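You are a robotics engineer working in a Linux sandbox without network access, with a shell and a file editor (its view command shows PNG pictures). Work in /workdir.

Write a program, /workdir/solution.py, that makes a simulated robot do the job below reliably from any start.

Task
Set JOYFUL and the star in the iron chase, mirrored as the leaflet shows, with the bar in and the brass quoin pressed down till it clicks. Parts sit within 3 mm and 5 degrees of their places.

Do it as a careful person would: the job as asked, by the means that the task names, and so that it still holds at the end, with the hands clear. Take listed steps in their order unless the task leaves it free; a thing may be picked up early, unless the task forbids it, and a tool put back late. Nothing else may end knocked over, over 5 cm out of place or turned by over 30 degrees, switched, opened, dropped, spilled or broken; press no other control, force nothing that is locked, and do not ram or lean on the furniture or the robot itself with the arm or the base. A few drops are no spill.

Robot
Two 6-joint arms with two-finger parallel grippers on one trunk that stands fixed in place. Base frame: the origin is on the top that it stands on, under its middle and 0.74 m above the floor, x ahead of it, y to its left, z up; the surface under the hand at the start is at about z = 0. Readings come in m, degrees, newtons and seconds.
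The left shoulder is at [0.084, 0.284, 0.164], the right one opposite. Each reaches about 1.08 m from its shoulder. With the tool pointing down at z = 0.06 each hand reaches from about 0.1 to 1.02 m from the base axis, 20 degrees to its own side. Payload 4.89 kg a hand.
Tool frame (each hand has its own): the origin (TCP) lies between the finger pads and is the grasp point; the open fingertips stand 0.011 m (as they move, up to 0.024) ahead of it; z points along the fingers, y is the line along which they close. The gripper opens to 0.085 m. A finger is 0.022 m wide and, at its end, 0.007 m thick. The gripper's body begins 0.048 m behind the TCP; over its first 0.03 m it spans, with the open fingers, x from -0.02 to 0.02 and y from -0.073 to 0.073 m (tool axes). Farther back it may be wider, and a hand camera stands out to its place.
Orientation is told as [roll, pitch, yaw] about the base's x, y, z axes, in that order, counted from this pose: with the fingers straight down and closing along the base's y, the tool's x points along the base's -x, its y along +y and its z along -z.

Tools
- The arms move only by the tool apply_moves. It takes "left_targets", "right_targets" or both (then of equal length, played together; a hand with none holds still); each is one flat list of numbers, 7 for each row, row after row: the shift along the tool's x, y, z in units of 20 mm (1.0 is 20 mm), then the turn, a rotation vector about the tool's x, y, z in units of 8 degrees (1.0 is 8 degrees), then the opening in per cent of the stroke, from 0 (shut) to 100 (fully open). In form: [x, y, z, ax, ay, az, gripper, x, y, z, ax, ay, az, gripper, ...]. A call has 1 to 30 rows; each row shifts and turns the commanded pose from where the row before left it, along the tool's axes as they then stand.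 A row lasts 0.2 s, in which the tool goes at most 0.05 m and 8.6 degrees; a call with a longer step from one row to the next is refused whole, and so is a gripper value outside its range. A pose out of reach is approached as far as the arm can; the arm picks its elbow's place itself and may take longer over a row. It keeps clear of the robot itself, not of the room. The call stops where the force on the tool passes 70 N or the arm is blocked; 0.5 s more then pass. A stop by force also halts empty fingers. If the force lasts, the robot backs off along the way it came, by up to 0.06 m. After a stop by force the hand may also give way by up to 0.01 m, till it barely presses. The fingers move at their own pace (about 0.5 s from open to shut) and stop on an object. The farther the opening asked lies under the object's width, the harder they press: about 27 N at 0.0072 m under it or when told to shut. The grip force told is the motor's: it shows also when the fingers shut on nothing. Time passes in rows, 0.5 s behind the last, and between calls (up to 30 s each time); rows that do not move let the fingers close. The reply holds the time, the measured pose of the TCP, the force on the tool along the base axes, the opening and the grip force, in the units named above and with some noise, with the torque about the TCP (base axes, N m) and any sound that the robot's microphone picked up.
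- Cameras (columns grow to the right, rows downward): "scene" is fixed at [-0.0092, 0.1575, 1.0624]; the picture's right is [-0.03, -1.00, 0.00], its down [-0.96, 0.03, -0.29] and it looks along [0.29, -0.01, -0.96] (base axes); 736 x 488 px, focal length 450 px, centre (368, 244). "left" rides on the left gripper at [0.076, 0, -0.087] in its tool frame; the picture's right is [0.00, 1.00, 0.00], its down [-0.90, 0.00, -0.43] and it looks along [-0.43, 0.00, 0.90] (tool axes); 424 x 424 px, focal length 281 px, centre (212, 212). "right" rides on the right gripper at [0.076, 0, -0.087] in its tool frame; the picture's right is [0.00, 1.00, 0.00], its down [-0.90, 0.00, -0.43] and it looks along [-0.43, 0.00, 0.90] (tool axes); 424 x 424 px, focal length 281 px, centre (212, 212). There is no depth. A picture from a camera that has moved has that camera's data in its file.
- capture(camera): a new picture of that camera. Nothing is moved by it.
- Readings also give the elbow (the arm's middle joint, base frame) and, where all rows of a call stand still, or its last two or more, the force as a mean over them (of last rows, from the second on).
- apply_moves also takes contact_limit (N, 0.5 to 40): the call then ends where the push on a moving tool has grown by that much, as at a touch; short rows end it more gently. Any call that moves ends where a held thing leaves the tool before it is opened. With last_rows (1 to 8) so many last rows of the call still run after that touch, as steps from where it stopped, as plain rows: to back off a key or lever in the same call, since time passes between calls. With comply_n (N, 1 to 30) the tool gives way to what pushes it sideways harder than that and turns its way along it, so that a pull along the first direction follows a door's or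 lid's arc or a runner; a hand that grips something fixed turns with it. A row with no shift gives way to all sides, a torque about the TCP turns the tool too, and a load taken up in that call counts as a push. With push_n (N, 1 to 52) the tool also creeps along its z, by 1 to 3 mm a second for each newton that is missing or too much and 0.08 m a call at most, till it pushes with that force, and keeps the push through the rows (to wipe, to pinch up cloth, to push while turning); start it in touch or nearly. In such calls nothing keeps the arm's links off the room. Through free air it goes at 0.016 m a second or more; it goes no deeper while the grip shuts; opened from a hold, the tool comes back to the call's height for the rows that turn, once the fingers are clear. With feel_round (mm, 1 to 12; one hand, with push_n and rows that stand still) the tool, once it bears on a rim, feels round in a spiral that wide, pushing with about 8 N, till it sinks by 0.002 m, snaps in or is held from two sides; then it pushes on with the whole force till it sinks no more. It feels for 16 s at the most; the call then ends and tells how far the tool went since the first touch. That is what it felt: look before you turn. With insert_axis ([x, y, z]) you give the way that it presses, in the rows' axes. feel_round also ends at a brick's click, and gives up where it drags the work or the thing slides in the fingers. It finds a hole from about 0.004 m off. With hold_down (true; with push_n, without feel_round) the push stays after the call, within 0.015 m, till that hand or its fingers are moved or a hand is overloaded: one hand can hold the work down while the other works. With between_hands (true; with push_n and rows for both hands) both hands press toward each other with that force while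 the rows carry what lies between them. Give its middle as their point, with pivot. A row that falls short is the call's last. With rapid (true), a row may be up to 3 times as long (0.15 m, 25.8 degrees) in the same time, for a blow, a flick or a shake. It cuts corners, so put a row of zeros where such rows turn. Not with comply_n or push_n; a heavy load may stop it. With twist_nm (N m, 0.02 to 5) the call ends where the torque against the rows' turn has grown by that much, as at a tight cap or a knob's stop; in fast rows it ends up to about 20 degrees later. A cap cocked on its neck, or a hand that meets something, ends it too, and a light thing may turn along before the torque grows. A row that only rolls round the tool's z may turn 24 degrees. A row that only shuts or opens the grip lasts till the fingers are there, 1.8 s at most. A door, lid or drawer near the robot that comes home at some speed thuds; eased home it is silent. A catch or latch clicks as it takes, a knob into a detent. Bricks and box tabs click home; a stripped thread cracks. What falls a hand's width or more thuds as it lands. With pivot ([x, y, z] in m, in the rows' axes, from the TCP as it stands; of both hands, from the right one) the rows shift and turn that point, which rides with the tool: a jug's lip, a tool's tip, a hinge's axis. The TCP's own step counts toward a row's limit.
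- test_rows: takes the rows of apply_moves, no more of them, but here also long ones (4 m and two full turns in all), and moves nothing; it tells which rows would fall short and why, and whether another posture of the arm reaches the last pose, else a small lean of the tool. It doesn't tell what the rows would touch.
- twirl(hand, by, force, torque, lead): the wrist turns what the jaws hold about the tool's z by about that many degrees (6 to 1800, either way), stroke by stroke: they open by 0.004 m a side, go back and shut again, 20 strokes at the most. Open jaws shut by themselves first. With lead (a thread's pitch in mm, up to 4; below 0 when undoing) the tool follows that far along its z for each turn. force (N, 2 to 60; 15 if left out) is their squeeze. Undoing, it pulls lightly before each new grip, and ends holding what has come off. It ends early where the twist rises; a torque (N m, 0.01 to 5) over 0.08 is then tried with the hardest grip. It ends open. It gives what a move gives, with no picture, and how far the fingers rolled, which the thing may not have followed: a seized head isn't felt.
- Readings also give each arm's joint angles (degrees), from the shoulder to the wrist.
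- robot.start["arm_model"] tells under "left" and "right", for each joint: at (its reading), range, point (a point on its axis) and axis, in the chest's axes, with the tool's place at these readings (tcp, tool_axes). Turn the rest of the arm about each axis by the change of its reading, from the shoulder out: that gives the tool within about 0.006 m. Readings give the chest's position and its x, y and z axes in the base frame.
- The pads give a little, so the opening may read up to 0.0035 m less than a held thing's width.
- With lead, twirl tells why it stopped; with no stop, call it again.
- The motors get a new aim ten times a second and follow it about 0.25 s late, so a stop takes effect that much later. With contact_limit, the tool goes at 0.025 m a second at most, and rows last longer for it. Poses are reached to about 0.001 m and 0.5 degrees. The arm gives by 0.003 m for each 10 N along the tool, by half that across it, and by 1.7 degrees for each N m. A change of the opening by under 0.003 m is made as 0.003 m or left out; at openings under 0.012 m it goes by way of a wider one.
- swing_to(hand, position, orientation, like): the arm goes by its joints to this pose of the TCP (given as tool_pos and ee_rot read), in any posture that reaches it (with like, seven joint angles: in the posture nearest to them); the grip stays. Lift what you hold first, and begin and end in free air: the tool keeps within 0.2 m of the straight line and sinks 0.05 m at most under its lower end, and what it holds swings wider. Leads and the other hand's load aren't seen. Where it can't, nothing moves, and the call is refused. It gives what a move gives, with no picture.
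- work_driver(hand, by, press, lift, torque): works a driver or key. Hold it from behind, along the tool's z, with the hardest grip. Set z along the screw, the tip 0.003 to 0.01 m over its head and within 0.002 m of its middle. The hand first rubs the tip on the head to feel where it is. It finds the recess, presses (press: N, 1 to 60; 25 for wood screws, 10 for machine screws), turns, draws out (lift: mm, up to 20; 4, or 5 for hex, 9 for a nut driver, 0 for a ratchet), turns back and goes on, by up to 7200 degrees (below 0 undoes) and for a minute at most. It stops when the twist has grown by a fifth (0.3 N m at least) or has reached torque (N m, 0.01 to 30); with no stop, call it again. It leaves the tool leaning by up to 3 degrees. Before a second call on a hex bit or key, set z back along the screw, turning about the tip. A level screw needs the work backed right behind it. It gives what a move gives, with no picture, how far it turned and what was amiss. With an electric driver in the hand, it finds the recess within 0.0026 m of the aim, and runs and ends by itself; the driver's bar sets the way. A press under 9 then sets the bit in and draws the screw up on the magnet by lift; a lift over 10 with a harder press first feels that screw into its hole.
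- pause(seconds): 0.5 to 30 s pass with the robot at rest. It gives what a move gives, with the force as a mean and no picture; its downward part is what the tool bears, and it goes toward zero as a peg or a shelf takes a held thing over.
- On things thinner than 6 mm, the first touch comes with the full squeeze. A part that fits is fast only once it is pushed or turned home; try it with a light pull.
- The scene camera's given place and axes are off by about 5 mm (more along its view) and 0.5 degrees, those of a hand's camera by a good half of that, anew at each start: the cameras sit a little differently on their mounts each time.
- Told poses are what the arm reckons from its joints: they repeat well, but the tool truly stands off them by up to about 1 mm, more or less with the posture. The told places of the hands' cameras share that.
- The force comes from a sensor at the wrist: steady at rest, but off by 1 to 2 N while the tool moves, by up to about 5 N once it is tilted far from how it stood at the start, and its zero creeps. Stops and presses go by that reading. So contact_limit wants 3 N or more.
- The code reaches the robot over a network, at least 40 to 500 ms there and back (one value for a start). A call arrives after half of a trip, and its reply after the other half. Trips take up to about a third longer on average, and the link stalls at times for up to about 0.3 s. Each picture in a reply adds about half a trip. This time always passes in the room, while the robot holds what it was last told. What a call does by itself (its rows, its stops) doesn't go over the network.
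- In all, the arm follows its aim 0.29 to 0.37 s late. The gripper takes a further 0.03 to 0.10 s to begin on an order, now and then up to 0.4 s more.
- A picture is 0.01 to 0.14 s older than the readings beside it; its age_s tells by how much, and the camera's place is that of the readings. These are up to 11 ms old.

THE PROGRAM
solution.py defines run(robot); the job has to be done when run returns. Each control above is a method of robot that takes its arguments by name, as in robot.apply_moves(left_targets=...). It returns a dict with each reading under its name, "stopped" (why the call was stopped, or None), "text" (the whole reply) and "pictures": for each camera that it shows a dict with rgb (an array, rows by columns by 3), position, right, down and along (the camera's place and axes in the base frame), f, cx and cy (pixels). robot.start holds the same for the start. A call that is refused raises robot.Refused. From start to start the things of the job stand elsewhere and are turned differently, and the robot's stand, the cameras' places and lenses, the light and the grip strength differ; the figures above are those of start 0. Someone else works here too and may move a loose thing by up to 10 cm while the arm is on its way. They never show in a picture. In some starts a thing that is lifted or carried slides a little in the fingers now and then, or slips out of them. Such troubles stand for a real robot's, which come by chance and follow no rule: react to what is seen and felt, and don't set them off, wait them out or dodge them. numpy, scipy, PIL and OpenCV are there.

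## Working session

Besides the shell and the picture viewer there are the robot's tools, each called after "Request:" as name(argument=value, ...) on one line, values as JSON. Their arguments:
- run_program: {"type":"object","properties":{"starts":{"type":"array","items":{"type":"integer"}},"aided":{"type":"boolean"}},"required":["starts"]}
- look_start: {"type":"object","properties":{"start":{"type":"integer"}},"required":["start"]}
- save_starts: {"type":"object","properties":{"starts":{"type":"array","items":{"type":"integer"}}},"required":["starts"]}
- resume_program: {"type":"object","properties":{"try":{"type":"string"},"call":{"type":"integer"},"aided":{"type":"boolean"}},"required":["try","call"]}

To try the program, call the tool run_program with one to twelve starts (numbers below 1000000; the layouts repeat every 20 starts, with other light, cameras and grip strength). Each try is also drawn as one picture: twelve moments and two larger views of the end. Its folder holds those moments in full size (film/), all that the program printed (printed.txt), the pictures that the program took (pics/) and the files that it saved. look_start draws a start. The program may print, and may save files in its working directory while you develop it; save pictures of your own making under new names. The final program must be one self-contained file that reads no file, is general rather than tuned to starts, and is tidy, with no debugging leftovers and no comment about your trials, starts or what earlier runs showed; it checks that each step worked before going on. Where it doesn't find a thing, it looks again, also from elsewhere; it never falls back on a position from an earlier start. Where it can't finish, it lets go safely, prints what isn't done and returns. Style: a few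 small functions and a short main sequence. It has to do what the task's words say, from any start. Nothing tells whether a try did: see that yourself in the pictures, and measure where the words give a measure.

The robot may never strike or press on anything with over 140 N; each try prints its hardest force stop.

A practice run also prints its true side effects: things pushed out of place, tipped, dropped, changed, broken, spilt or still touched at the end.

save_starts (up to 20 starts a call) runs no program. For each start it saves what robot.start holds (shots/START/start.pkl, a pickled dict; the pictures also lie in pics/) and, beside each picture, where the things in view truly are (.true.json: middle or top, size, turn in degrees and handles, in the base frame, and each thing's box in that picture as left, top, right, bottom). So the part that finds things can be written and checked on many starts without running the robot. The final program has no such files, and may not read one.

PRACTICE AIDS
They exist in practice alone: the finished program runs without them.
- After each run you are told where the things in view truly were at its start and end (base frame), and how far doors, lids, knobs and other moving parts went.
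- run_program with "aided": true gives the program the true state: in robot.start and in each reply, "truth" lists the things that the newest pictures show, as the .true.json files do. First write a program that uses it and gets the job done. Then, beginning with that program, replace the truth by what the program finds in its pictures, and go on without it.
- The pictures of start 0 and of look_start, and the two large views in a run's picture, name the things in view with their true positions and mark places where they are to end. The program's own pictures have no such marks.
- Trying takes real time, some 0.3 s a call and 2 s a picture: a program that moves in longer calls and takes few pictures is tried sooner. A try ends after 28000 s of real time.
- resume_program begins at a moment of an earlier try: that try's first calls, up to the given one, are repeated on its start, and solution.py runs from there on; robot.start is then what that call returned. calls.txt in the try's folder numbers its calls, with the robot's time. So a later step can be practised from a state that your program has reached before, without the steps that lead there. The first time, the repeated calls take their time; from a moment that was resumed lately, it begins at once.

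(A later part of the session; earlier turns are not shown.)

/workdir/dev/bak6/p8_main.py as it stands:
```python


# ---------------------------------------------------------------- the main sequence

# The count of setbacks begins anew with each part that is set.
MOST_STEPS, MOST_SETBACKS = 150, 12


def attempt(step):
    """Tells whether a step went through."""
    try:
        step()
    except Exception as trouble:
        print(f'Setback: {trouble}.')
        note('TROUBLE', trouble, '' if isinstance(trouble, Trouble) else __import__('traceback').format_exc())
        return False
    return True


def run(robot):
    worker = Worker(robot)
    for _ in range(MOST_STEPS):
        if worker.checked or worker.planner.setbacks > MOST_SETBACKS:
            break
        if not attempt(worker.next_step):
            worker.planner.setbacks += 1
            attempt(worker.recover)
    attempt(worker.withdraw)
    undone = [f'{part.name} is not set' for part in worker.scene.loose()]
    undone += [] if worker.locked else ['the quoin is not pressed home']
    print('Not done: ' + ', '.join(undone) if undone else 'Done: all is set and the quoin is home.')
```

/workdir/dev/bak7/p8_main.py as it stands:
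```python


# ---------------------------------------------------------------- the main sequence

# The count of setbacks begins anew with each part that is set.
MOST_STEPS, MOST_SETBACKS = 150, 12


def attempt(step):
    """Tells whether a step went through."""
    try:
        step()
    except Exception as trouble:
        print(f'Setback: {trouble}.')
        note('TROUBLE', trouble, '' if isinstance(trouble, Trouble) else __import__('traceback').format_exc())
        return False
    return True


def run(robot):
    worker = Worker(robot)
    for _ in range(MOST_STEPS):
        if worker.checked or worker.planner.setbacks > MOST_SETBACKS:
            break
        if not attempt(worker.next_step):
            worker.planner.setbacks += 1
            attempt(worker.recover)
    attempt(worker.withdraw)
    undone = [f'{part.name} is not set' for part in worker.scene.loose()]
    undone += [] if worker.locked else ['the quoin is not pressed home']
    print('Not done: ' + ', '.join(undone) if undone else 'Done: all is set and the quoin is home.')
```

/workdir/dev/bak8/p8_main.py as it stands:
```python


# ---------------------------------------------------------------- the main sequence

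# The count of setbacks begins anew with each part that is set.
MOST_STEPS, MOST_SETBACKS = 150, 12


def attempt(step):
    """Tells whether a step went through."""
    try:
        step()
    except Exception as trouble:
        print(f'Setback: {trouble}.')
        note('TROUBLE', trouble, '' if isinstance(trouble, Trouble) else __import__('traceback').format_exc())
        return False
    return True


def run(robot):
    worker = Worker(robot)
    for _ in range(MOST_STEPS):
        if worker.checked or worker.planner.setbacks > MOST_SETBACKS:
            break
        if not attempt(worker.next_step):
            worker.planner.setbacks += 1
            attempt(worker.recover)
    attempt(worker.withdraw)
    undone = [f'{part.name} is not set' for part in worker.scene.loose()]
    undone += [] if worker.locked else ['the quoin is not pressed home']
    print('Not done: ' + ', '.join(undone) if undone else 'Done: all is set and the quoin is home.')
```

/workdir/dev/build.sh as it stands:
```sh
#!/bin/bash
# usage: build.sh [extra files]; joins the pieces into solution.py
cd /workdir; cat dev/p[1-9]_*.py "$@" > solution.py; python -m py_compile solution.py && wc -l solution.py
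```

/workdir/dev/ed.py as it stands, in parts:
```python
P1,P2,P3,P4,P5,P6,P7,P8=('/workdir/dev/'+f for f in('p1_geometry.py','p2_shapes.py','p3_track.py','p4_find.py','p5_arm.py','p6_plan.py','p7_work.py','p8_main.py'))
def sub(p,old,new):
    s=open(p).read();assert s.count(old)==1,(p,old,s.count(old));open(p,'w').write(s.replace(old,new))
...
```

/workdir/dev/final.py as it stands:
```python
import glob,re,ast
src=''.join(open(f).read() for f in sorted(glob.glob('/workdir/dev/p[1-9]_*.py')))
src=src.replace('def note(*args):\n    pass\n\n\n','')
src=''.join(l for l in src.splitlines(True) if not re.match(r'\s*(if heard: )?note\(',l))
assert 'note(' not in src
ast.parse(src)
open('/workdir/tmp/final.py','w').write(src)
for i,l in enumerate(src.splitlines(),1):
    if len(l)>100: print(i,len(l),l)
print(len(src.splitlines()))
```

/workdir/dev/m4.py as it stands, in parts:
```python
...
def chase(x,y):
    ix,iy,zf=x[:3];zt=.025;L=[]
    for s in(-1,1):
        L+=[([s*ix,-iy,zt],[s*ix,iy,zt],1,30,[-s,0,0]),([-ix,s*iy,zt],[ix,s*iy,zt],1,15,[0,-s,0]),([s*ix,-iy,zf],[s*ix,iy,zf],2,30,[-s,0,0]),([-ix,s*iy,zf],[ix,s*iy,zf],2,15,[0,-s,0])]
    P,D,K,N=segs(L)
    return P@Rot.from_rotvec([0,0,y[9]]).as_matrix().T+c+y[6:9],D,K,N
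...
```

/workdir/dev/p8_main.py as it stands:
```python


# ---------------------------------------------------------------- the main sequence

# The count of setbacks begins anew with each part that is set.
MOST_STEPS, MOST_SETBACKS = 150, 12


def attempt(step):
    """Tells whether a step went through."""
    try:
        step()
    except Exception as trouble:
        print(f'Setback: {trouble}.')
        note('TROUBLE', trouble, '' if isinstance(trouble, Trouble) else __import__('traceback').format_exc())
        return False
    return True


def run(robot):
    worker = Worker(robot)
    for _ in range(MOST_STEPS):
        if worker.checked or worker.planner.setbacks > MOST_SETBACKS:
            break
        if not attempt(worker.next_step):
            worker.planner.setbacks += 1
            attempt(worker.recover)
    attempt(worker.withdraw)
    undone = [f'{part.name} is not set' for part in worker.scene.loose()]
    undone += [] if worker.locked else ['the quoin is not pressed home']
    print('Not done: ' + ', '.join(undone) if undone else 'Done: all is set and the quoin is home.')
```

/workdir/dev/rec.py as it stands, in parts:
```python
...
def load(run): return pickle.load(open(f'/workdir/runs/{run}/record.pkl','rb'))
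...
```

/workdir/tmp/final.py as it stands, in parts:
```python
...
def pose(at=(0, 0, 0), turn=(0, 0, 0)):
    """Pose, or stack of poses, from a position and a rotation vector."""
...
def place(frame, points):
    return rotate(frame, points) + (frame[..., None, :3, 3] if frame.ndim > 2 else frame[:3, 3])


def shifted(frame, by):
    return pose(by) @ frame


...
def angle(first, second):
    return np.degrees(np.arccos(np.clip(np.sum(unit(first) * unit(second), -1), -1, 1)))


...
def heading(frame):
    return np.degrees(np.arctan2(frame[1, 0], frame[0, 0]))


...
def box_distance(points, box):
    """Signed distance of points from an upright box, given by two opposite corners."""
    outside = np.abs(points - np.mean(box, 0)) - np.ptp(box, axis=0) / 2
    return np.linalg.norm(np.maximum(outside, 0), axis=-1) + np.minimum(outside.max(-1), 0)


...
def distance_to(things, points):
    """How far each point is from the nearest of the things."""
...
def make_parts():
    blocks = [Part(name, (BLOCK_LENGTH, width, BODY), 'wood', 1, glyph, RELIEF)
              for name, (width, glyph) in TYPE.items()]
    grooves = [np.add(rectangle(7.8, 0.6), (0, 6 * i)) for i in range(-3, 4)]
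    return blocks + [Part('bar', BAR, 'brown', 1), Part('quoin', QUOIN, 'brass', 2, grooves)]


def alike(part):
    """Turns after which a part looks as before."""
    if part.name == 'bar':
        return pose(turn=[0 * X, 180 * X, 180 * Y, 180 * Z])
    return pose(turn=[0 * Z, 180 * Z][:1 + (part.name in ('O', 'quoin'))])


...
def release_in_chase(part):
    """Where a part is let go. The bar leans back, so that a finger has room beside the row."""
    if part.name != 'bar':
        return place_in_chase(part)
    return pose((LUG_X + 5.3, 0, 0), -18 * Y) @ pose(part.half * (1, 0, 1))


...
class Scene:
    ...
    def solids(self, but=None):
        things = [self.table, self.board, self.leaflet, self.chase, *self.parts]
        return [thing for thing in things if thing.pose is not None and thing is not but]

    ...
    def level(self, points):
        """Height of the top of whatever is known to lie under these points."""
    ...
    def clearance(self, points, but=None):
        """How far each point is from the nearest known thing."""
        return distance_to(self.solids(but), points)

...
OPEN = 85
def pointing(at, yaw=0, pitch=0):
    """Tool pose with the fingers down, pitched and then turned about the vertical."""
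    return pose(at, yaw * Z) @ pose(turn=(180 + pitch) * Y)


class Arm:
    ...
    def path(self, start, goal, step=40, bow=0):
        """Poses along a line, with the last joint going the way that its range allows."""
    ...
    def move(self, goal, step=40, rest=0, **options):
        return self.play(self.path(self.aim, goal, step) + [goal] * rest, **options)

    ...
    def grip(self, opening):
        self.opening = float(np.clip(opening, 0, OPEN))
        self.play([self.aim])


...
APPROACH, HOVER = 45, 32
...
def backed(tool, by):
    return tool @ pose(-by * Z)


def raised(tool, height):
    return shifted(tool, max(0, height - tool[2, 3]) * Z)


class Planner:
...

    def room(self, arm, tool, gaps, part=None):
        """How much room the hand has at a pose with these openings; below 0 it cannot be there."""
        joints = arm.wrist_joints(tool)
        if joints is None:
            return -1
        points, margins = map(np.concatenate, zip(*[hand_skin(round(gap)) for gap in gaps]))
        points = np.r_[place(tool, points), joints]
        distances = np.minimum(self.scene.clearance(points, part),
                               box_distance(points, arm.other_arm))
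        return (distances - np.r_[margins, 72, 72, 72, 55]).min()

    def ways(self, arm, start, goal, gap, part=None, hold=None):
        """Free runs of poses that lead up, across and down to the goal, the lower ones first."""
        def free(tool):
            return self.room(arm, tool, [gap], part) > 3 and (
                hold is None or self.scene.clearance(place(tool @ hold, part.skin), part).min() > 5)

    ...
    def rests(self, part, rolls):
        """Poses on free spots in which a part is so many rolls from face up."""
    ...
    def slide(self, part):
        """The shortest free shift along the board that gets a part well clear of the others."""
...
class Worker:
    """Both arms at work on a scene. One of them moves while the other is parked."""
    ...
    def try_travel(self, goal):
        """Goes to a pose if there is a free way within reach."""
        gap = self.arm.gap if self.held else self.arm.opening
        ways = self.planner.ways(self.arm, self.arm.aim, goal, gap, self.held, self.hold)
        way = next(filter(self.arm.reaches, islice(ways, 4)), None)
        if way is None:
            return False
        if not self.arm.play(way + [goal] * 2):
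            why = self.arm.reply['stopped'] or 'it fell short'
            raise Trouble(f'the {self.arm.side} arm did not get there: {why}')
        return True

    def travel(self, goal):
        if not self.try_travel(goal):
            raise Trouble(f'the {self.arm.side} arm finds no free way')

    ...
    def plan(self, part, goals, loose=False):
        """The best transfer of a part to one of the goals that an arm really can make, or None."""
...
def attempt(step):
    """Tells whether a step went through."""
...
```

Request:
resume_program(try="047_start3000", call=143)

```text
start 3000: the program ran to its end; ended at 252 s after 13 calls; force stops 0; side effects: none; picture: runs/049_start3000/film.png
truly, at the start (base frame, m): letter j block middle [0.296, 0.043, 0.02], turned 55.0 degrees; letter o block middle [0.399, -0.26, 0.016], turned -177.0 degrees; letter y block middle [0.138, 0.179, 0.018], turned -121.0 degrees; letter f block middle [0.249, -0.22, 0.02], turned -99.0 degrees; letter u block middle [0.265, 0.2, 0.02], turned -113.0 degrees; letter l block middle [0.364, 0.115, 0.02], turned -70.0 degrees; star block middle [0.28, 0.115, 0.02], turned -60.0 degrees; spacing bar middle [0.353, -0.025, 0.017], turned -90.0 degrees; brass quoin middle [0.319, -0.088, 0.019], turned 83.0 degrees; greeting in type leaflet middle [0.54, 0.027, 0.133], turned -94.0 degrees; envelope pack middle [0.57, 0.465, 0.01], turned -83.0 degrees; letterpress board middle [0.265, -0.025, 0.004], turned -90.0 degrees; jute twine middle [0.58, -0.455, 0.037], turned 90.0 degrees; iron chase middle [0.215, -0.025, 0.017], turned -90.0 degrees
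truly, at the end (base frame, m): letter j block middle [0.232, -0.106, 0.025], turned -90.0 degrees; letter o block middle [0.233, -0.081, 0.025], turned -90.0 degrees; letter y block middle [0.106, 0.195, 0.012], turned -118.0 degrees; letter f block middle [0.249, -0.22, 0.02], turned -99.0 degrees; letter l block middle [0.364, 0.115, 0.02], turned -70.0 degrees; star block middle [0.28, 0.115, 0.02], turned -60.0 degrees; spacing bar middle [0.353, -0.025, 0.017], turned -90.0 degrees; brass quoin middle [0.319, -0.088, 0.019], turned 83.0 degrees; iron chase middle [0.215, -0.025, 0.017], turned -90.0 degrees; letterpress board middle [0.265, -0.025, 0.004], turned -90.0 degrees; greeting in type leaflet middle [0.54, 0.027, 0.133], turned -94.0 degrees
True
time: 245.4
left_tool_pos: [0.5603, 0.2859, 0.4487]
left_ee_rot: [-0.1, 0.0, 0.0]
left_contact_force: [-0.4, -0.4, 0.2]
left_wrist_torque: [0.05, -0.05, 0.02]
left_finger_gap: 0.0853
left_grip_force: 0.1
left_joint angles: [0.0, 2.9, 0.0, 71.9, 74.8, 89.9, 0.0]
left_elbow: [0.082, 0.4128, 0.588]
right_tool_pos: [0.1131, 0.19, 0.0594]
right_ee_rot: [0.0, 60.0, -28.1]
right_contact_force: [-3.5, 1.1, -1.6]
right_wrist_torque: [0.05, -0.04, -0.15]
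right_finger_gap: 0.0255
right_grip_force: 35.7
right_joint angles: [51.3, 31.3, 0.0, 112.4, 126.2, 31.7, 69.5]
right_elbow: [0.1929, -0.243, 0.527]
right joints allow a turn about the tool's z of: [100.0, -240.0]
chest position: [-0.0001, -0.0001, 0.164]
chest axes: [[1.0, 0.0, 0.0], [0.0, 1.0, 0.0], [0.0, 0.0, 1.0]]
head pan, tilt: [7.0, 59.8]
time: 250.0
left_tool_pos: [0.5603, 0.2859, 0.4487]
left_ee_rot: [-0.1, 0.0, 0.0]
left_contact_force: [-0.5, -0.1, 0.1]
left_wrist_torque: [0.01, -0.07, 0.01]
left_finger_gap: 0.0853
left_grip_force: 0.1
left_joint angles: [0.0, 2.9, 0.0, 71.9, 74.8, 89.9, 0.0]
left_elbow: [0.082, 0.4128, 0.588]
right_tool_pos: [0.1127, 0.1906, 0.1171]
right_ee_rot: [0.1, 60.0, -28.1]
right_contact_force: [-3.5, 0.6, -1.2]
right_wrist_torque: [0.06, -0.08, -0.21]
right_finger_gap: 0.0354
right_grip_force: 0.1
right_joint angles: [51.4, 25.0, 0.0, 110.8, 118.3, 31.7, 69.7]
right_elbow: [0.1671, -0.2751, 0.549]
right hand out of reach, approached as far as the arm can: row 7 (row 7: the arm would meet the other arm; short by 0.003 m and 0.0 degrees)
right joints allow a turn about the tool's z of: [70.0, 0.0]
chest position: [-0.0001, -0.0001, 0.164]
chest axes: [[1.0, 0.0, 0.0], [0.0, 1.0, 0.0], [0.0, 0.0, 1.0]]
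head pan, tilt: [7.0, 59.8]
[[ -0.4   0.5  -0.8 112.7]
 [  0.2   0.9   0.4 190.6]
 [  0.9   0.   -0.5 117.1]
 [  0.    0.    0.    1. ]] [[297.4  91.5 238.1]
 [237.8  17.  268. ]
 [342.5 -66.7 268. ]
 [244.  120.2 203.1]] 69.73640378294245
up32 2 right hand would fall short: row 1, 2 (row 1: the arm would meet the other arm; short by 0.016 m and 0.0 degrees; no clear posture reaches the last pose from here)
up230 6 right hand would fall short: row 1, 2, 3, 4, 5, 6 (row 1: the arm would meet the other arm; short by 0.018 m and 0.0 degrees; no clear posture reaches the last pose from here)
back 3 every row is in reach
park 37 every row is in reach
fwd 6 every row is in reach
down 10 every row is in reach
look 15 every row is in reach
look 18 every row is in reach
```

```bash
cd /workdir; ls shots | head -30; cat dev/ed.py; cat dev/x_gremlin.py
```

```text
0
1
10
11
12
13
14
15
16
17
18
2
3
4
5
6
7
8
9
P1,P2,P3,P4,P5,P6,P7,P8=('/workdir/dev/'+f for f in('p1_geometry.py','p2_shapes.py','p3_track.py','p4_find.py','p5_arm.py','p6_plan.py','p7_work.py','p8_main.py'))
def sub(p,old,new):
    s=open(p).read();assert s.count(old)==1,(p,old,s.count(old));open(p,'w').write(s.replace(old,new))
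def cut(p,start,end,new):
    s=open(p).read();assert s.count(start)==1,(p,start,s.count(start));i=s.index(start);j=s.index(end,i) if end else len(s);open(p,'w').write(s[:i]+new+s[j:])


DROP, TURN_BAR = 0.2, 0.5
MOST_SETBACKS = 12
_run2 = run


def run(robot):
    rng = np.random.default_rng(int(robot.start['pictures']['scene']['rgb'].sum()))
    travel, advance, state = Worker.try_travel, Worker.advance, dict(turn='bar' if rng.random() < TURN_BAR else 'quoin', drops=0, safe=False)

    def try_travel(self, goal):
        if self.held and not state['safe'] and state['drops'] < 4 and rng.random() < DROP * (2 if self.held.name in ('bar', 'quoin') else 1):
            arm = self.arm
            way = next(self.planner.ways(arm, arm.aim, goal, arm.gap, self.held, self.hold), None)
            if way and arm.reaches(way):
                state['drops'] += 1
                way += [goal] * 3
                k = max(1, int(rng.random() ** 0.5 * (len(way) - 2)))
                arm.play(way[:k]); arm.opening = arm.gap + 12; arm.play(way[k:k + 2]); arm.grip(0)
                note('GREMLIN dropped', self.held.name, (arm.tool @ self.hold)[:3, 3], 'chase', self.scene.chase.pose[:3, 3])
                raise Trouble('gremlin')
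        return travel(self, goal)

    def adv(self, part):
        if part.name == state['turn'] and rolls_needed(part, part.pose) == 0:
            state['turn'], state['safe'] = False, True
            try:
                for r in (1, 2)[:1 + (part.name == 'bar')]:
                    tr = self.plan(part, list(self.planner.rests(part, r)))
                    if not (tr and self.pick(part, tr)): break
                    self.lay(part, tr.goal)
                    note('GREMLIN rolled', part.name, r)
            finally:
                state['safe'] = False
            raise Trouble('gremlin')
        return advance(self, part)
    Worker.try_travel, Worker.advance = try_travel, adv
    _run2(robot)
```

```bash
cd /workdir/dev; export OMP_NUM_THREADS=1; cat > s1.py <<'EOF'
import pickle,sys,importlib.util,numpy as np
spec=importlib.util.spec_from_file_location('S','/workdir/tmp/final.py');S=importlib.util.module_from_spec(spec);spec.loader.exec_module(S)
from types import SimpleNamespace as N
globals().update({k:getattr(S,k) for k in dir(S) if not k.startswith('__')})
np.set_printoptions(precision=1,suppress=True,linewidth=200)
robot=N(start=pickle.load(open('/workdir/shots/0/start.pkl','rb')))
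w=Worker(robot);s=w.scene
s.board.pose=pose((265,-25,8.5));s.chase.pose=pose((215,-25,13.5));s.leaflet.pose=pose((478,27,0),-4*Z)@pose(turn=26*Y)
arm=w.arm
print(arm.shoulder)
start=pointing((113,190,120),-28.1,60)
print(start, w.planner.room(arm,start,[85]))
for goal in (arm.parking,pointing((330,145,300),0,25)):
    for way in islice(w.planner.ways(arm,start,goal,85),5):
        print(len(way),np.array(way)[:4,:3,3].round().tolist())
    print([round(w.planner.room(arm,t,[85]),1) for t in arm.path(start,goal,35)])
EOF
python s1.py
```

```text
[  60.1 -419.8  164.1]
[[ -0.4   0.5  -0.8 113. ]
 [  0.2   0.9   0.4 190. ]
 [  0.9   0.   -0.5 120. ]
 [  0.    0.    0.    1. ]] -24.328203230275506
[np.float64(-3.2), np.float64(21.8), np.float64(51.9), np.float64(82.3), np.float64(112.6), np.float64(142.8), np.float64(173.0), np.float64(178.4), np.float64(185.6), np.float64(178.3), np.float64(171.4), np.float64(164.4), np.float64(160.7), np.float64(161.2), np.float64(164.9), np.float64(158.5), np.float64(151.4), np.float64(148.9), np.float64(151.4), np.float64(159.7), np.float64(174.3)]
23 [[113.0, 190.0, 148.0], [113.0, 190.0, 175.0], [113.0, 190.0, 202.0], [113.0, 190.0, 230.0]]
28 [[113.0, 190.0, 153.0], [113.0, 190.0, 187.0], [113.0, 190.0, 220.0], [113.0, 190.0, 253.0]]
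33 [[113.0, 190.0, 151.0], [113.0, 190.0, 182.0], [113.0, 190.0, 213.0], [113.0, 190.0, 244.0]]
[np.float64(-12.9), np.float64(9.3), np.float64(25.4), np.float64(39.0), np.float64(53.0), np.float64(67.6), np.float64(82.9), np.float64(99.1), np.float64(116.2)]
```

```bash
cd /workdir/dev; export OMP_NUM_THREADS=1; python - <<'EOF'
from ed import *
sub(P6,'''    def room(self, arm, tool, gaps, part=None):
        """How much room the hand has at a pose with these openings; below 0 it cannot be there."""
''','''    def room(self, arm, tool, gaps, part=None, slack=0):
        """How much room the hand has at a pose with these openings; below 0 it cannot be there.

        By the slack it may come nearer to the other arm, of which the robot keeps clear by itself.
        """
''')
sub(P6,"box_distance(points, arm.other_arm))","box_distance(points, arm.other_arm) + slack)")
sub(P6,'''            return self.room(arm, tool, [gap], part) > 3 and (
''','''            slack = max(0, 100 - np.linalg.norm((tool - start)[:3, 3]))
            return self.room(arm, tool, [gap], part, slack) > 3 and (
''')
sub(P7,"way = next(filter(self.arm.reaches, islice(ways, 4)), None)","way = next(filter(self.arm.reaches, islice(ways, 4 + 2 * int(self.planner.setbacks))), None)")
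EOF
python final.py; python s1.py; grep -n "note(" p7_work.py | head -40; cat lg.sh
```

```text
1879
[  60.1 -419.8  164.1]
[[ -0.4   0.5  -0.8 113. ]
 [  0.2   0.9   0.4 190. ]
 [  0.9   0.   -0.5 120. ]
 [  0.    0.    0.    1. ]] -24.328203230275506
21 [[134.0, 167.0, 136.0], [156.0, 145.0, 151.0], [177.0, 122.0, 167.0], [198.0, 99.0, 183.0]]
26 [[138.0, 172.0, 133.0], [162.0, 153.0, 145.0], [185.0, 135.0, 158.0], [208.0, 117.0, 171.0]]
26 [[123.0, 172.0, 133.0], [133.0, 153.0, 145.0], [144.0, 135.0, 158.0], [156.0, 117.0, 171.0]]
32 [[142.0, 175.0, 130.0], [169.0, 160.0, 141.0], [196.0, 145.0, 151.0], [221.0, 130.0, 161.0]]
32 [[112.0, 175.0, 130.0], [113.0, 160.0, 141.0], [114.0, 145.0, 151.0], [116.0, 130.0, 161.0]]
[np.float64(-3.2), np.float64(21.8), np.float64(51.9), np.float64(82.3), np.float64(112.6), np.float64(142.8), np.float64(173.0), np.float64(178.4), np.float64(185.6), np.float64(178.3), np.float64(171.4), np.float64(164.4), np.float64(160.7), np.float64(161.2), np.float64(164.9), np.float64(158.5), np.float64(151.4), np.float64(148.9), np.float64(151.4), np.float64(159.7), np.float64(174.3)]
9 [[137.0, 185.0, 140.0], [161.0, 180.0, 160.0], [185.0, 175.0, 180.0], [209.0, 170.0, 200.0]]
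13 [[144.0, 187.0, 134.0], [172.0, 183.0, 148.0], [199.0, 180.0, 162.0], [222.0, 176.0, 175.0]]
13 [[115.0, 187.0, 134.0], [120.0, 183.0, 148.0], [128.0, 180.0, 162.0], [137.0, 176.0, 175.0]]
19 [[148.0, 188.0, 129.0], [181.0, 185.0, 139.0], [211.0, 183.0, 148.0], [238.0, 181.0, 158.0]]
9 [[137.0, 185.0, 140.0], [161.0, 180.0, 160.0], [185.0, 175.0, 180.0], [209.0, 170.0, 200.0]]
[np.float64(-12.9), np.float64(9.3), np.float64(25.4), np.float64(39.0), np.float64(53.0), np.float64(67.6), np.float64(82.9), np.float64(99.1), np.float64(116.2)]
12:def note(*args):
38:            note('no way', self.arm.side, goal[:3, 3])
91:        note('mount', arm.side, quality, chase.pose[:3, 3], heading(chase.pose))
124:        note('in hand', part.name, 'fit %.2f' % fit, 'moved', (between(self.arm.tool, part.pose) - self.hold)[:3, 3], turn_of(between(self.arm.tool, part.pose) @ np.linalg.inv(self.hold)))
155:                note('plan rejected', arm.side, tool[:3, 3], there is None, over is None)
171:        note('pick', part.name, 'rolls', rolls_needed(part, part.pose), arm.side, 'hold', hold[:3, 3], 'lean %.0f' % angle(tool[:3, 2], -Z), 'open %.0f' % transfer.opening, 'moved', (part.pose - before)[:3, 3], turn_of(between(before, part.pose)))
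175:        note('gap', arm.gap, width)
229:        note('  steer', frame[:3, 3], 'err', (self.in_chase() - frame)[:3, 3], turn_of(between(frame, self.in_chase())), 'F', self.arm.force)
244:            note('  align', place(self.in_chase(), foot) - place(frame, foot), whole, tilt, 'F', self.arm.force)
250:        note('  sink', '%.1f' % height, self.in_chase()[:3, 3], 'F', self.arm.force)
334:        note('drag', part.name, step, tool is not None)
342:        note('dragged', self.arm.tool[:3, 3] - tool[:3, 3], self.arm.force)
386:        note('squeeze', part.name, arm.gap, arm.force, arm.reply[arm.side + '_grip_force'])
407:            note('feel', free, (self.arm.tool - tool)[:3, 3], self.arm.force[2] - before)
425:                note('press', force, arm.tool[2, 3] - tip_ahead(0), arm.force, arm.clicked, arm.reply['stopped'])
#!/bin/bash
# lg.sh pattern [grep regex]
for d in /workdir/runs/$1; do echo "== $(basename $d)"; grep -E "${2:-.}" $d/log.txt | sed 's/stopped in row [0-9]* ([a-z ]*): /STOP /; s/the force on the tool changed.*//; s/  */ /g; s/\[ /[/g; s/ \]/]/g' | cut -c1-${W:-190}; done
```

```bash
cd /workdir; cat > dev/x_phantom.py <<'EOF'


def note(*args):
    with open('log.txt', 'a') as f, np.printoptions(precision=0, suppress=True, linewidth=250):
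        print(*args, file=f)


def run(robot):
    rng = np.random.default_rng(int(robot.start['pictures']['scene']['rgb'].sum()))
    w = Worker(robot)
    s = w.scene
    for _ in range(4):
        attempt(w.next_step)
    real = s.parts[:]
    starts = [p.pose[:3, 3].copy() for p in real if p.pose is not None and p.name != 'bar']
    fresh = make_parts()
    for i in range(36):
        part = fresh[rng.choice([0, 1, 2, 3, 4, 5, 6, 8, 7])]
        for _ in range(3000):
            a = rng.random() * 6.283
            p = starts[rng.integers(len(starts))] + rng.uniform(60, 100) * np.array([np.cos(a), np.sin(a), 0])
            if i == 0 and abs(s.board.pose[0, 3] - 265) < 9 and abs(s.board.pose[1, 3] + 25) < 9:
                p = np.array([88., 204, 0])
            frame = pose((p[0], p[1], part.half[2] + 0.1), rng.uniform(-180, 180) * Z)
            s.parts = real
            pts = place(frame, part.skin)
            if s.level(pts).max() < 1 and distance_to([t for t in s.solids() if t is not s.table], pts).min() > 4 and s.clearance(pts + 8 * Z).min() > 4 and (p[0] < s.board.pose[0, 3] or rng.random() < .3):
                break
        else:
            continue
        part.pose = frame
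        s.parts = real + [part]
        try:
            targets = [release_in_chase(part) @ turn for turn in alike(part) if turn[2, 2] > 0]
            kind, tr = 'chase', w.plan(part, [s.chase.pose @ t for t in targets])
            for loose in (False, True):
                if not tr:
                    kind, tr = 'rest%d' % loose, w.plan(part, list(w.planner.rests(part, 0)), loose)
            if not tr:
                note('RES NOGRIP', part.name, frame[:3, 3], heading(frame) // 1, 'slide', w.planner.slide(part))
                continue
            arm, hold = w.arm, tr.grasp.hold
            tool = frame @ np.linalg.inv(hold)
            arm.grip(tr.opening)
            w.travel(backed(tool, APPROACH))
            ok = arm.move(backed(tool, 10), 8, 1)
            ok2 = arm.move(shifted(arm.aim, rng.choice([0, HOVER]) * Z), 8)
            arm.move(raised(arm.aim, 120), 10)
            arm.grip(OPEN)
            s.parts = real
            pt = s.board.pose[:3, 3] + (110, 170 * arm.outward, 0)
            tool2 = pointing((0, 0, 0), 0, 25)
            tool2 = shifted(tool2, np.add(pt, (0, 0, 385)) - (tool2 @ arm.mount)[:3, 3])
            out = w.try_travel(tool2) or w.try_travel(arm.parking)
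            note('RES', 'ok' if out and ok and ok2 else 'BAD', out, ok, ok2, kind, arm.side, part.name, frame[:3, 3], heading(frame) // 1, 'lean %.0f' % angle(tool[:3, 2], -Z))
            if not out:
                return
        except Trouble as t:
            note('RES TROUBLE', t, part.name, frame[:3, 3], heading(frame) // 1)
            w.arm.move(raised(w.arm.aim, 120), 10)
EOF
bash dev/build.sh dev/x_phantom.py
```

```text
1964 solution.py
```

Request:
run_program(starts=[0,1,3,6,4,18])

```text
start 0: the program ran to its end; ended at 677 s after 417 calls; force stops 0; side effects: none; picture: runs/050_start0/film.png
truly, at the start (base frame, m): letter j block middle [0.296, 0.043, 0.02], turned 55.0 degrees; letter o block middle [0.399, -0.26, 0.016], turned -177.0 degrees; letter y block middle [0.138, 0.179, 0.018], turned -121.0 degrees; letter f block middle [0.249, -0.22, 0.02], turned -99.0 degrees; letter u block middle [0.265, 0.2, 0.02], turned -113.0 degrees; letter l block middle [0.364, 0.115, 0.02], turned -70.0 degrees; star block middle [0.28, 0.115, 0.02], turned -60.0 degrees; spacing bar middle [0.353, -0.025, 0.017], turned -90.0 degrees; brass quoin middle [0.319, -0.088, 0.019], turned 83.0 degrees; greeting in type leaflet middle [0.54, 0.027, 0.133], turned -94.0 degrees; envelope pack middle [0.57, 0.465, 0.01], turned -83.0 degrees; letterpress board middle [0.265, -0.025, 0.004], turned -90.0 degrees
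truly, at the end (base frame, m): letter j block middle [0.296, 0.043, 0.02], turned 55.0 degrees; letter o block middle [0.399, -0.26, 0.016], turned -177.0 degrees; letter y block middle [0.138, 0.179, 0.018], turned -121.0 degrees; letter f block middle [0.249, -0.22, 0.02], turned -99.0 degrees; letter u block middle [0.265, 0.2, 0.02], turned -113.0 degrees; letter l block middle [0.364, 0.115, 0.02], turned -70.0 degrees; star block middle [0.28, 0.115, 0.02], turned -60.0 degrees; spacing bar middle [0.353, -0.025, 0.017], turned -90.0 degrees; brass quoin middle [0.319, -0.088, 0.019], turned 83.0 degrees; greeting in type leaflet middle [0.54, 0.027, 0.133], turned -94.0 degrees; letterpress board middle [0.265, -0.025, 0.004], turned -90.0 degrees; iron chase middle [0.215, -0.025, 0.017], turned -90.0 degrees; jute twine middle [0.58, -0.455, 0.037], turned 90.0 degrees

start 1: the program ran to its end; ended at 811 s after 408 calls; force stops 0; side effects: none; picture: runs/050_start1/film.png
truly, at the start (base frame, m): letter j block middle [0.366, 0.07, 0.02], turned 32.0 degrees; letter o block middle [0.227, -0.286, 0.02], turned -90.0 degrees; letter y block middle [0.139, 0.092, 0.018], turned -123.0 degrees; letter f block middle [0.322, -0.321, 0.02], turned 59.0 degrees; letter u block middle [0.135, 0.029, 0.017], turned 80.0 degrees; letter l block middle [0.362, -0.242, 0.02], turned 66.0 degrees; star block middle [0.308, 0.01, 0.02], turned 107.0 degrees; spacing bar middle [0.329, -0.125, 0.017], turned -61.0 degrees; brass quoin middle [0.358, 0.01, 0.019], turned 80.0 degrees; greeting in type leaflet middle [0.538, -0.1, 0.133], turned -95.0 degrees; envelope pack middle [0.57, 0.365, 0.01], turned -83.0 degrees
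truly, at the end (base frame, m): letter j block middle [0.366, 0.07, 0.02], turned 32.0 degrees; letter o block middle [0.227, -0.286, 0.02], turned -90.0 degrees; letter y block middle [0.139, 0.092, 0.018], turned -123.0 degrees; letter f block middle [0.322, -0.321, 0.02], turned 59.0 degrees; letter u block middle [0.135, 0.029, 0.017], turned 80.0 degrees; letter l block middle [0.362, -0.242, 0.02], turned 66.0 degrees; star block middle [0.308, 0.01, 0.02], turned 107.0 degrees; spacing bar middle [0.329, -0.125, 0.017], turned -61.0 degrees; brass quoin middle [0.358, 0.01, 0.019], turned 80.0 degrees; greeting in type leaflet middle [0.538, -0.1, 0.133], turned -95.0 degrees; letterpress board middle [0.265, -0.125, 0.004], turned -90.0 degrees; iron chase middle [0.215, -0.125, 0.017], turned -90.0 degrees

start 3: the program ran to its end; ended at 870 s after 420 calls; force stops 0; side effects: none; picture: runs/050_start3/film.png
truly, at the start (base frame, m): letter j block middle [0.274, 0.106, 0.02], turned 106.0 degrees; letter o block middle [0.201, 0.064, 0.02], turned -163.0 degrees; letter y block middle [0.352, 0.183, 0.02], turned 31.0 degrees; letter f block middle [0.266, -0.243, 0.02], turned -121.0 degrees; letter u block middle [0.295, 0.182, 0.02], turned 47.0 degrees; letter l block middle [0.362, -0.2, 0.02], turned -128.0 degrees; star block middle [0.371, 0.078, 0.02], turned -180.0 degrees; spacing bar middle [0.394, -0.059, 0.014], turned 97.0 degrees; brass quoin middle [0.301, -0.075, 0.019], turned -90.0 degrees; greeting in type leaflet middle [0.548, -0.009, 0.133], turned -90.0 degrees; envelope pack middle [0.57, 0.415, 0.01], turned -83.0 degrees; letterpress board middle [0.265, -0.075, 0.004], turned -90.0 degrees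; iron chase middle [0.215, -0.075, 0.017], turned -90.0 degrees
truly, at the end (base frame, m): letter j block middle [0.274, 0.106, 0.02], turned 106.0 degrees; letter o block middle [0.201, 0.064, 0.02], turned -163.0 degrees; letter f block middle [0.266, -0.243, 0.02], turned -121.0 degrees; letter l block middle [0.362, -0.2, 0.02], turned -128.0 degrees; star block middle [0.371, 0.078, 0.02], turned -180.0 degrees; spacing bar middle [0.394, -0.059, 0.014], turned 97.0 degrees; brass quoin middle [0.301, -0.075, 0.019], turned -90.0 degrees; greeting in type leaflet middle [0.548, -0.009, 0.133], turned -90.0 degrees; letterpress board middle [0.265, -0.075, 0.004], turned -90.0 degrees; iron chase middle [0.215, -0.075, 0.017], turned -90.0 degrees

start 6: the program ran to its end; ended at 821 s after 416 calls; force stops 0; side effects: none; picture: runs/050_start6/film.png
truly, at the start (base frame, m): letter j block middle [0.254, 0.077, 0.02], turned 162.0 degrees; letter o block middle [0.116, -0.261, 0.02], turned -14.0 degrees; letter y block middle [0.232, 0.163, 0.02], turned -35.0 degrees; letter f block middle [0.344, -0.29, 0.017], turned 86.0 degrees; letter u block middle [0.14, 0.171, 0.02], turned -132.0 degrees; letter l block middle [0.254, -0.233, 0.02], turned -155.0 degrees; star block middle [0.25, 0.01, 0.02], turned -93.0 degrees; spacing bar middle [0.303, -0.075, 0.017], turned -90.0 degrees; brass quoin middle [0.251, -0.075, 0.019], turned -90.0 degrees; envelope pack middle [0.52, 0.415, 0.01], turned -83.0 degrees; greeting in type leaflet middle [0.483, 0.053, 0.133], turned -94.0 degrees; letterpress board middle [0.215, -0.075, 0.004], turned -90.0 degrees
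truly, at the end (base frame, m): letter j block middle [0.254, 0.077, 0.02], turned 162.0 degrees; letter o block middle [0.116, -0.261, 0.02], turned -14.0 degrees; letter y block middle [0.232, 0.163, 0.02], turned -35.0 degrees; letter f block middle [0.344, -0.29, 0.017], turned 86.0 degrees; letter u block middle [0.14, 0.171, 0.02], turned -132.0 degrees; letter l block middle [0.254, -0.233, 0.02], turned -155.0 degrees; star block middle [0.25, 0.01, 0.02], turned -93.0 degrees; spacing bar middle [0.303, -0.075, 0.017], turned -90.0 degrees; brass quoin middle [0.251, -0.075, 0.019], turned -90.0 degrees; letterpress board middle [0.215, -0.075, 0.004], turned -90.0 degrees; iron chase middle [0.165, -0.075, 0.017], turned -90.0 degrees; greeting in type leaflet middle [0.483, 0.053, 0.133], turned -94.0 degrees; jute twine middle [0.53, -0.505, 0.037], turned 90.0 degrees

start 4: the program ran to its end; ended at 767 s after 420 calls; force stops 0; side effects: none; picture: runs/050_start4/film.png
truly, at the start (base frame, m): letter j block middle [0.426, -0.014, 0.02], turned 169.0 degrees; letter y block middle [0.335, 0.078, 0.02], turned 175.0 degrees; letter f block middle [0.344, -0.229, 0.02], turned -74.0 degrees; letter l block middle [0.377, -0.3, 0.02], turned -10.0 degrees; star block middle [0.305, -0.005, 0.02], turned 67.0 degrees; spacing bar middle [0.403, -0.175, 0.017], turned -90.0 degrees; brass quoin middle [0.357, -0.104, 0.019], turned -62.0 degrees; greeting in type leaflet middle [0.583, -0.164, 0.133], turned -89.0 degrees; envelope pack middle [0.62, 0.315, 0.01], turned -83.0 degrees; jute twine middle [0.63, -0.605, 0.037], turned 90.0 degrees
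truly, at the end (base frame, m): letter j block middle [0.426, -0.014, 0.02], turned 169.0 degrees; letter o block middle [0.209, -0.01, 0.02], turned -29.0 degrees; letter y block middle [0.335, 0.078, 0.02], turned 175.0 degrees; letter f block middle [0.344, -0.229, 0.02], turned -74.0 degrees; letter l block middle [0.377, -0.3, 0.02], turned -10.0 degrees; star block middle [0.305, -0.005, 0.02], turned 67.0 degrees; spacing bar middle [0.403, -0.175, 0.017], turned -90.0 degrees; brass quoin middle [0.357, -0.104, 0.019], turned -62.0 degrees; greeting in type leaflet middle [0.583, -0.164, 0.133], turned -89.0 degrees; letterpress board middle [0.315, -0.175, 0.004], turned -90.0 degrees; iron chase middle [0.265, -0.175, 0.017], turned -90.0 degrees; jute twine middle [0.63, -0.605, 0.037], turned 90.0 degrees; envelope pack middle [0.62, 0.315, 0.01], turned -83.0 degrees

start 18: the program ran to its end; ended at 795 s after 426 calls; force stops 0; side effects: none; picture: runs/050_start18/film.png
truly, at the start (base frame, m): letter j block middle [0.298, 0.187, 0.02], turned -43.0 degrees; letter o block middle [0.133, -0.185, 0.017], turned -102.0 degrees; letter y block middle [0.158, 0.13, 0.02], turned -157.0 degrees; letter f block middle [0.274, -0.189, 0.02], turned 29.0 degrees; letter u block middle [0.327, 0.247, 0.017], turned 171.0 degrees; letter l block middle [0.297, -0.072, 0.02], turned 86.0 degrees; star block middle [0.326, 0.095, 0.02], turned 88.0 degrees; spacing bar middle [0.353, -0.025, 0.017], turned -90.0 degrees; brass quoin middle [0.383, 0.107, 0.019], turned -143.0 degrees; greeting in type leaflet middle [0.533, -0.061, 0.133], turned -90.0 degrees; envelope pack middle [0.57, 0.465, 0.01], turned -83.0 degrees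; letterpress board middle [0.265, -0.025, 0.004], turned -90.0 degrees
truly, at the end (base frame, m): letter j block middle [0.298, 0.187, 0.02], turned -43.0 degrees; letter o block middle [0.133, -0.185, 0.017], turned -102.0 degrees; letter y block middle [0.158, 0.13, 0.02], turned -157.0 degrees; letter f block middle [0.274, -0.189, 0.02], turned 29.0 degrees; letter u block middle [0.393, 0.276, 0.012], turned 142.0 degrees; letter l block middle [0.297, -0.072, 0.02], turned 86.0 degrees; star block middle [0.326, 0.095, 0.02], turned 88.0 degrees; spacing bar middle [0.353, -0.025, 0.017], turned -90.0 degrees; brass quoin middle [0.383, 0.107, 0.019], turned -143.0 degrees; greeting in type leaflet middle [0.533, -0.061, 0.133], turned -90.0 degrees; letterpress board middle [0.265, -0.025, 0.004], turned -90.0 degrees; iron chase middle [0.215, -0.025, 0.017], turned -90.0 degrees; jute twine middle [0.58, -0.455, 0.037], turned 90.0 degrees
```

```bash
cd /workdir; for d in runs/050_*; do echo "== $d: $(grep -c 'RES ok' $d/log.txt) ok; rejected $(grep -c 'plan rejected' $d/log.txt); noway $(grep -c 'no way' $d/log.txt)"; grep RES $d/log.txt | grep -v 'RES ok'; done; grep RES runs/050_start0/log.txt | head -12; cat runs/050_*/log.txt | grep 'RES ok' | awk '{print $6}' | sort | uniq -c;  cat runs/050_*/log.txt | grep 'RES ok' | awk '{print $NF}' | sort -n | uniq -c
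```

```text
== runs/050_start0: 34 ok; rejected 15; noway 0
RES NOGRIP bar [430. 125.   9.] 2.0 slide [-35.  61.   0.]
RES NOGRIP U [108. 254.  11.] 138.0 slide [ 8. 29.  0.]
== runs/050_start1: 34 ok; rejected 7; noway 0
RES NOGRIP bar [ 44. 116.   9.] 33.0 slide [-21.  21.   0.]
RES NOGRIP quoin [85. 59. 11.] -125.0 slide [-29.   8.   0.]
== runs/050_start18: 31 ok; rejected 18; noway 0
RES NOGRIP J [  76. -237.   11.] 43.0 slide [-29.  -8.   0.]
RES TROUBLE the right arm did not get there: stopped in row 3 (right hand): the arm was blocked; the commanded pose is now the measured one F [  84. -221.   11.] 156.0
RES NOGRIP bar [ 77. 102.   9.] 9.0 slide [-42.  42.   0.]
RES TROUBLE the left arm did not get there: it fell short star [  54. -202.   11.] -41.0
RES TROUBLE the right arm did not get there: stopped in row 3 (right hand): the arm was blocked (forearm on something outside); the commanded pose is now the measured one Y [  88. -249.   11.] 138.0
== runs/050_start3: 36 ok; rejected 0; noway 0
== runs/050_start4: 36 ok; rejected 0; noway 0
== runs/050_start6: 34 ok; rejected 3; noway 1
RES NOGRIP bar [158. 237.   9.] -97.0 slide [26. 15.  0.]
RES NOGRIP bar [132. 248.   9.] -83.0 slide [15. 26.  0.]
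RES ok True True True chase left Y [ 88. 204.  11.] -94.0 lean 15
RES ok True True True chase left O [101. 226.  11.] -90.0 lean 15
RES ok True True True chase left quoin [124. 256.  11.] -146.0 lean 15
RES ok True True True chase left Y [ 49. 177.  11.] 53.0 lean 15
RES ok True True True chase left F [422.  70.  11.] 53.0 lean 0
RES ok True True True chase left Y [ 411. -333.   11.] 45.0 lean 0
RES ok True True True chase left quoin [224. 291.  11.] -71.0 lean 15
RES ok True True True chase left U [259. 275.  11.] -66.0 lean 15
RES ok True True True chase left star [ 83. 262.  11.] 29.0 lean 30
RES ok True True True chase left U [ 219. -315.   11.] -145.0 lean 15
RES ok True True True chase left Y [ 77. 133.  11.] 133.0 lean 0
RES ok True True True chase left quoin [116. 119.  11.] -2.0 lean 0
    195 chase
      9 rest0
      1 rest1
    104 0
     83 15
     17 30
      1 45
```

```bash
cd /workdir; cat runs/050_start18/log.txt | cut -c1-220
```

```text
mount left 0.9550561797752809 [215. -26.  13.] -0.1564626950341875
mount right 0.9908854166666666 [215. -25.  13.] 0.04479286395573347
chase fit 0.82 785 [215. -25.  14.] 0.05
found star 0.89 [326.  95.  19.] 178/0 False
found Y 0.77 [157. 131.  19.] -67/2 False
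found F 0.76 [ 274. -189.   19.] 120/0 False
found J 0.71 [298. 188.  19.] 46/0 False
found bar 0.90 [353. -25.  18.] 0/0 False
found L 0.77 [297. -72.  19.] 176/0 False
found O 0.68 [ 133. -185.   15.] 167/16 False
found quoin 0.51 [383. 107.  19.] 127/0 False
found U 0.66 [327. 247.  17.] -100/16 False
RES ok True True True chase left star [ 88. 204.  11.] 46.0 lean 15
RES ok True True True chase right bar [  71. -205.    9.] 178.0 lean 15
plan rejected right [  88. -247.   39.] False False
plan rejected right [  87. -249.   40.] False False
RES ok True True True chase right J [  84. -253.   11.] 143.0 lean 15
RES ok True True True chase right quoin [229. 255.  11.] -94.0 lean 15
RES ok True True True chase right quoin [387. 325.  11.] -104.0 lean 0
RES ok True True True chase left star [118. 215.  11.] 9.0 lean 15
RES ok True True True chase left F [  86. -116.   11.] -91.0 lean 15
RES ok True True True chase left star [250. 273.  11.] 25.0 lean 15
RES ok True True True chase left F [  78. -160.   11.] 43.0 lean 30
RES ok True True True chase right star [  35. -191.   11.] 129.0 lean 15
RES ok True True True chase right O [119.  62.  11.] -16.0 lean 15
RES ok True True True chase right F [100.  79.  11.] -151.0 lean 15
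plan rejected right [68. 90. 29.] True True
plan rejected right [62. 95. 33.] True True
plan rejected right [67. 91. 27.] True True
plan rejected right [63. 93. 35.] True True
RES ok True True True chase left U [80. 81. 11.] 142.0 lean 15
RES ok True True True chase left U [ 94. -99.  11.] -2.0 lean 15
RES ok True True True chase left J [110.  76.  11.] 118.0 lean 15
RES ok True True True chase left star [402. 257.  11.] -139.0 lean 0
RES ok True True True chase left Y [ 99. 210.  11.] 71.0 lean 15
plan rejected right [  81. -232.   40.] False False
plan rejected right [  80. -233.   41.] False False
plan rejected right [  79. -234.   39.] False False
plan rejected right [  83. -230.   39.] False False
plan rejected right [  80. -233.   34.] False False
plan rejected right [  80. -233.   34.] False False
plan rejected right [  80. -233.   34.] False False
plan rejected right [  80. -233.   34.] False False
plan rejected right [  80. -233.   34.] False False
plan rejected right [  80. -233.   34.] False False
plan rejected right [  80. -233.   34.] False False
plan rejected right [  80. -233.   34.] False False
RES NOGRIP J [  76. -237.   11.] 43.0 slide [-29.  -8.   0.]
RES ok True True True chase right quoin [338. 346.  11.] 166.0 lean 0
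RES ok True True True chase right L [112. -90.  11.] 60.0 lean 0
SHORT [231. -19. 290.] [-1.  1. -0.] stopped in row 3 (right hand): the arm was blocked; the commanded pose is now the measured one
RES TROUBLE the right arm did not get there: stopped in row 3 (right hand): the arm was blocked; the commanded pose is now the measured one F [  84. -221.   11.] 156.0
RES NOGRIP bar [ 77. 102.   9.] 9.0 slide [-42.  42.   0.]
RES ok True True True chase right O [  84. -130.   11.] -90.0 lean 0
RES ok True True True chase right Y [  92. -239.   11.] -57.0 lean 30
RES ok True True True chase right F [248. 261.  11.] 126.0 lean 15
RES ok True True True chase right J [  83. -226.   11.] -103.0 lean 15
RES ok True True True chase right O [  69. -160.   11.] -58.0 lean 0
RES ok True True True chase left star [71. 81. 11.] -22.0 lean 15
RES ok True True True chase left L [ 67. 151.  11.] 13.0 lean 0
RES ok True True True chase left U [113. 193.  11.] 130.0 lean 15
SHORT [ 5.  2. -1.] [ 1. -2.  0.] ['stops so far: 1']
RES TROUBLE the left arm did not get there: it fell short star [  54. -202.   11.] -41.0
SHORT [226. -42. 285.] [-2.  2.  0.] stopped in row 3 (right hand): the arm was blocked (forearm on something outside); the commanded pose is now the measured one
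RES TROUBLE the right arm did not get there: stopped in row 3 (right hand): the arm was blocked (forearm on something outside); the commanded pose is now the measured one Y [  88. -249.   11.] 138.0
RES ok True True True chase right star [  73. -134.   11.] 167.0 lean 0
RES ok True True True chase right U [91. 87. 11.] -64.0 lean 15
RES ok True True True chase right U [  59. -221.   11.] 73.0 lean 15
RES ok True True True chase right U [ 98. 117.  11.] -10.0 lean 15
```

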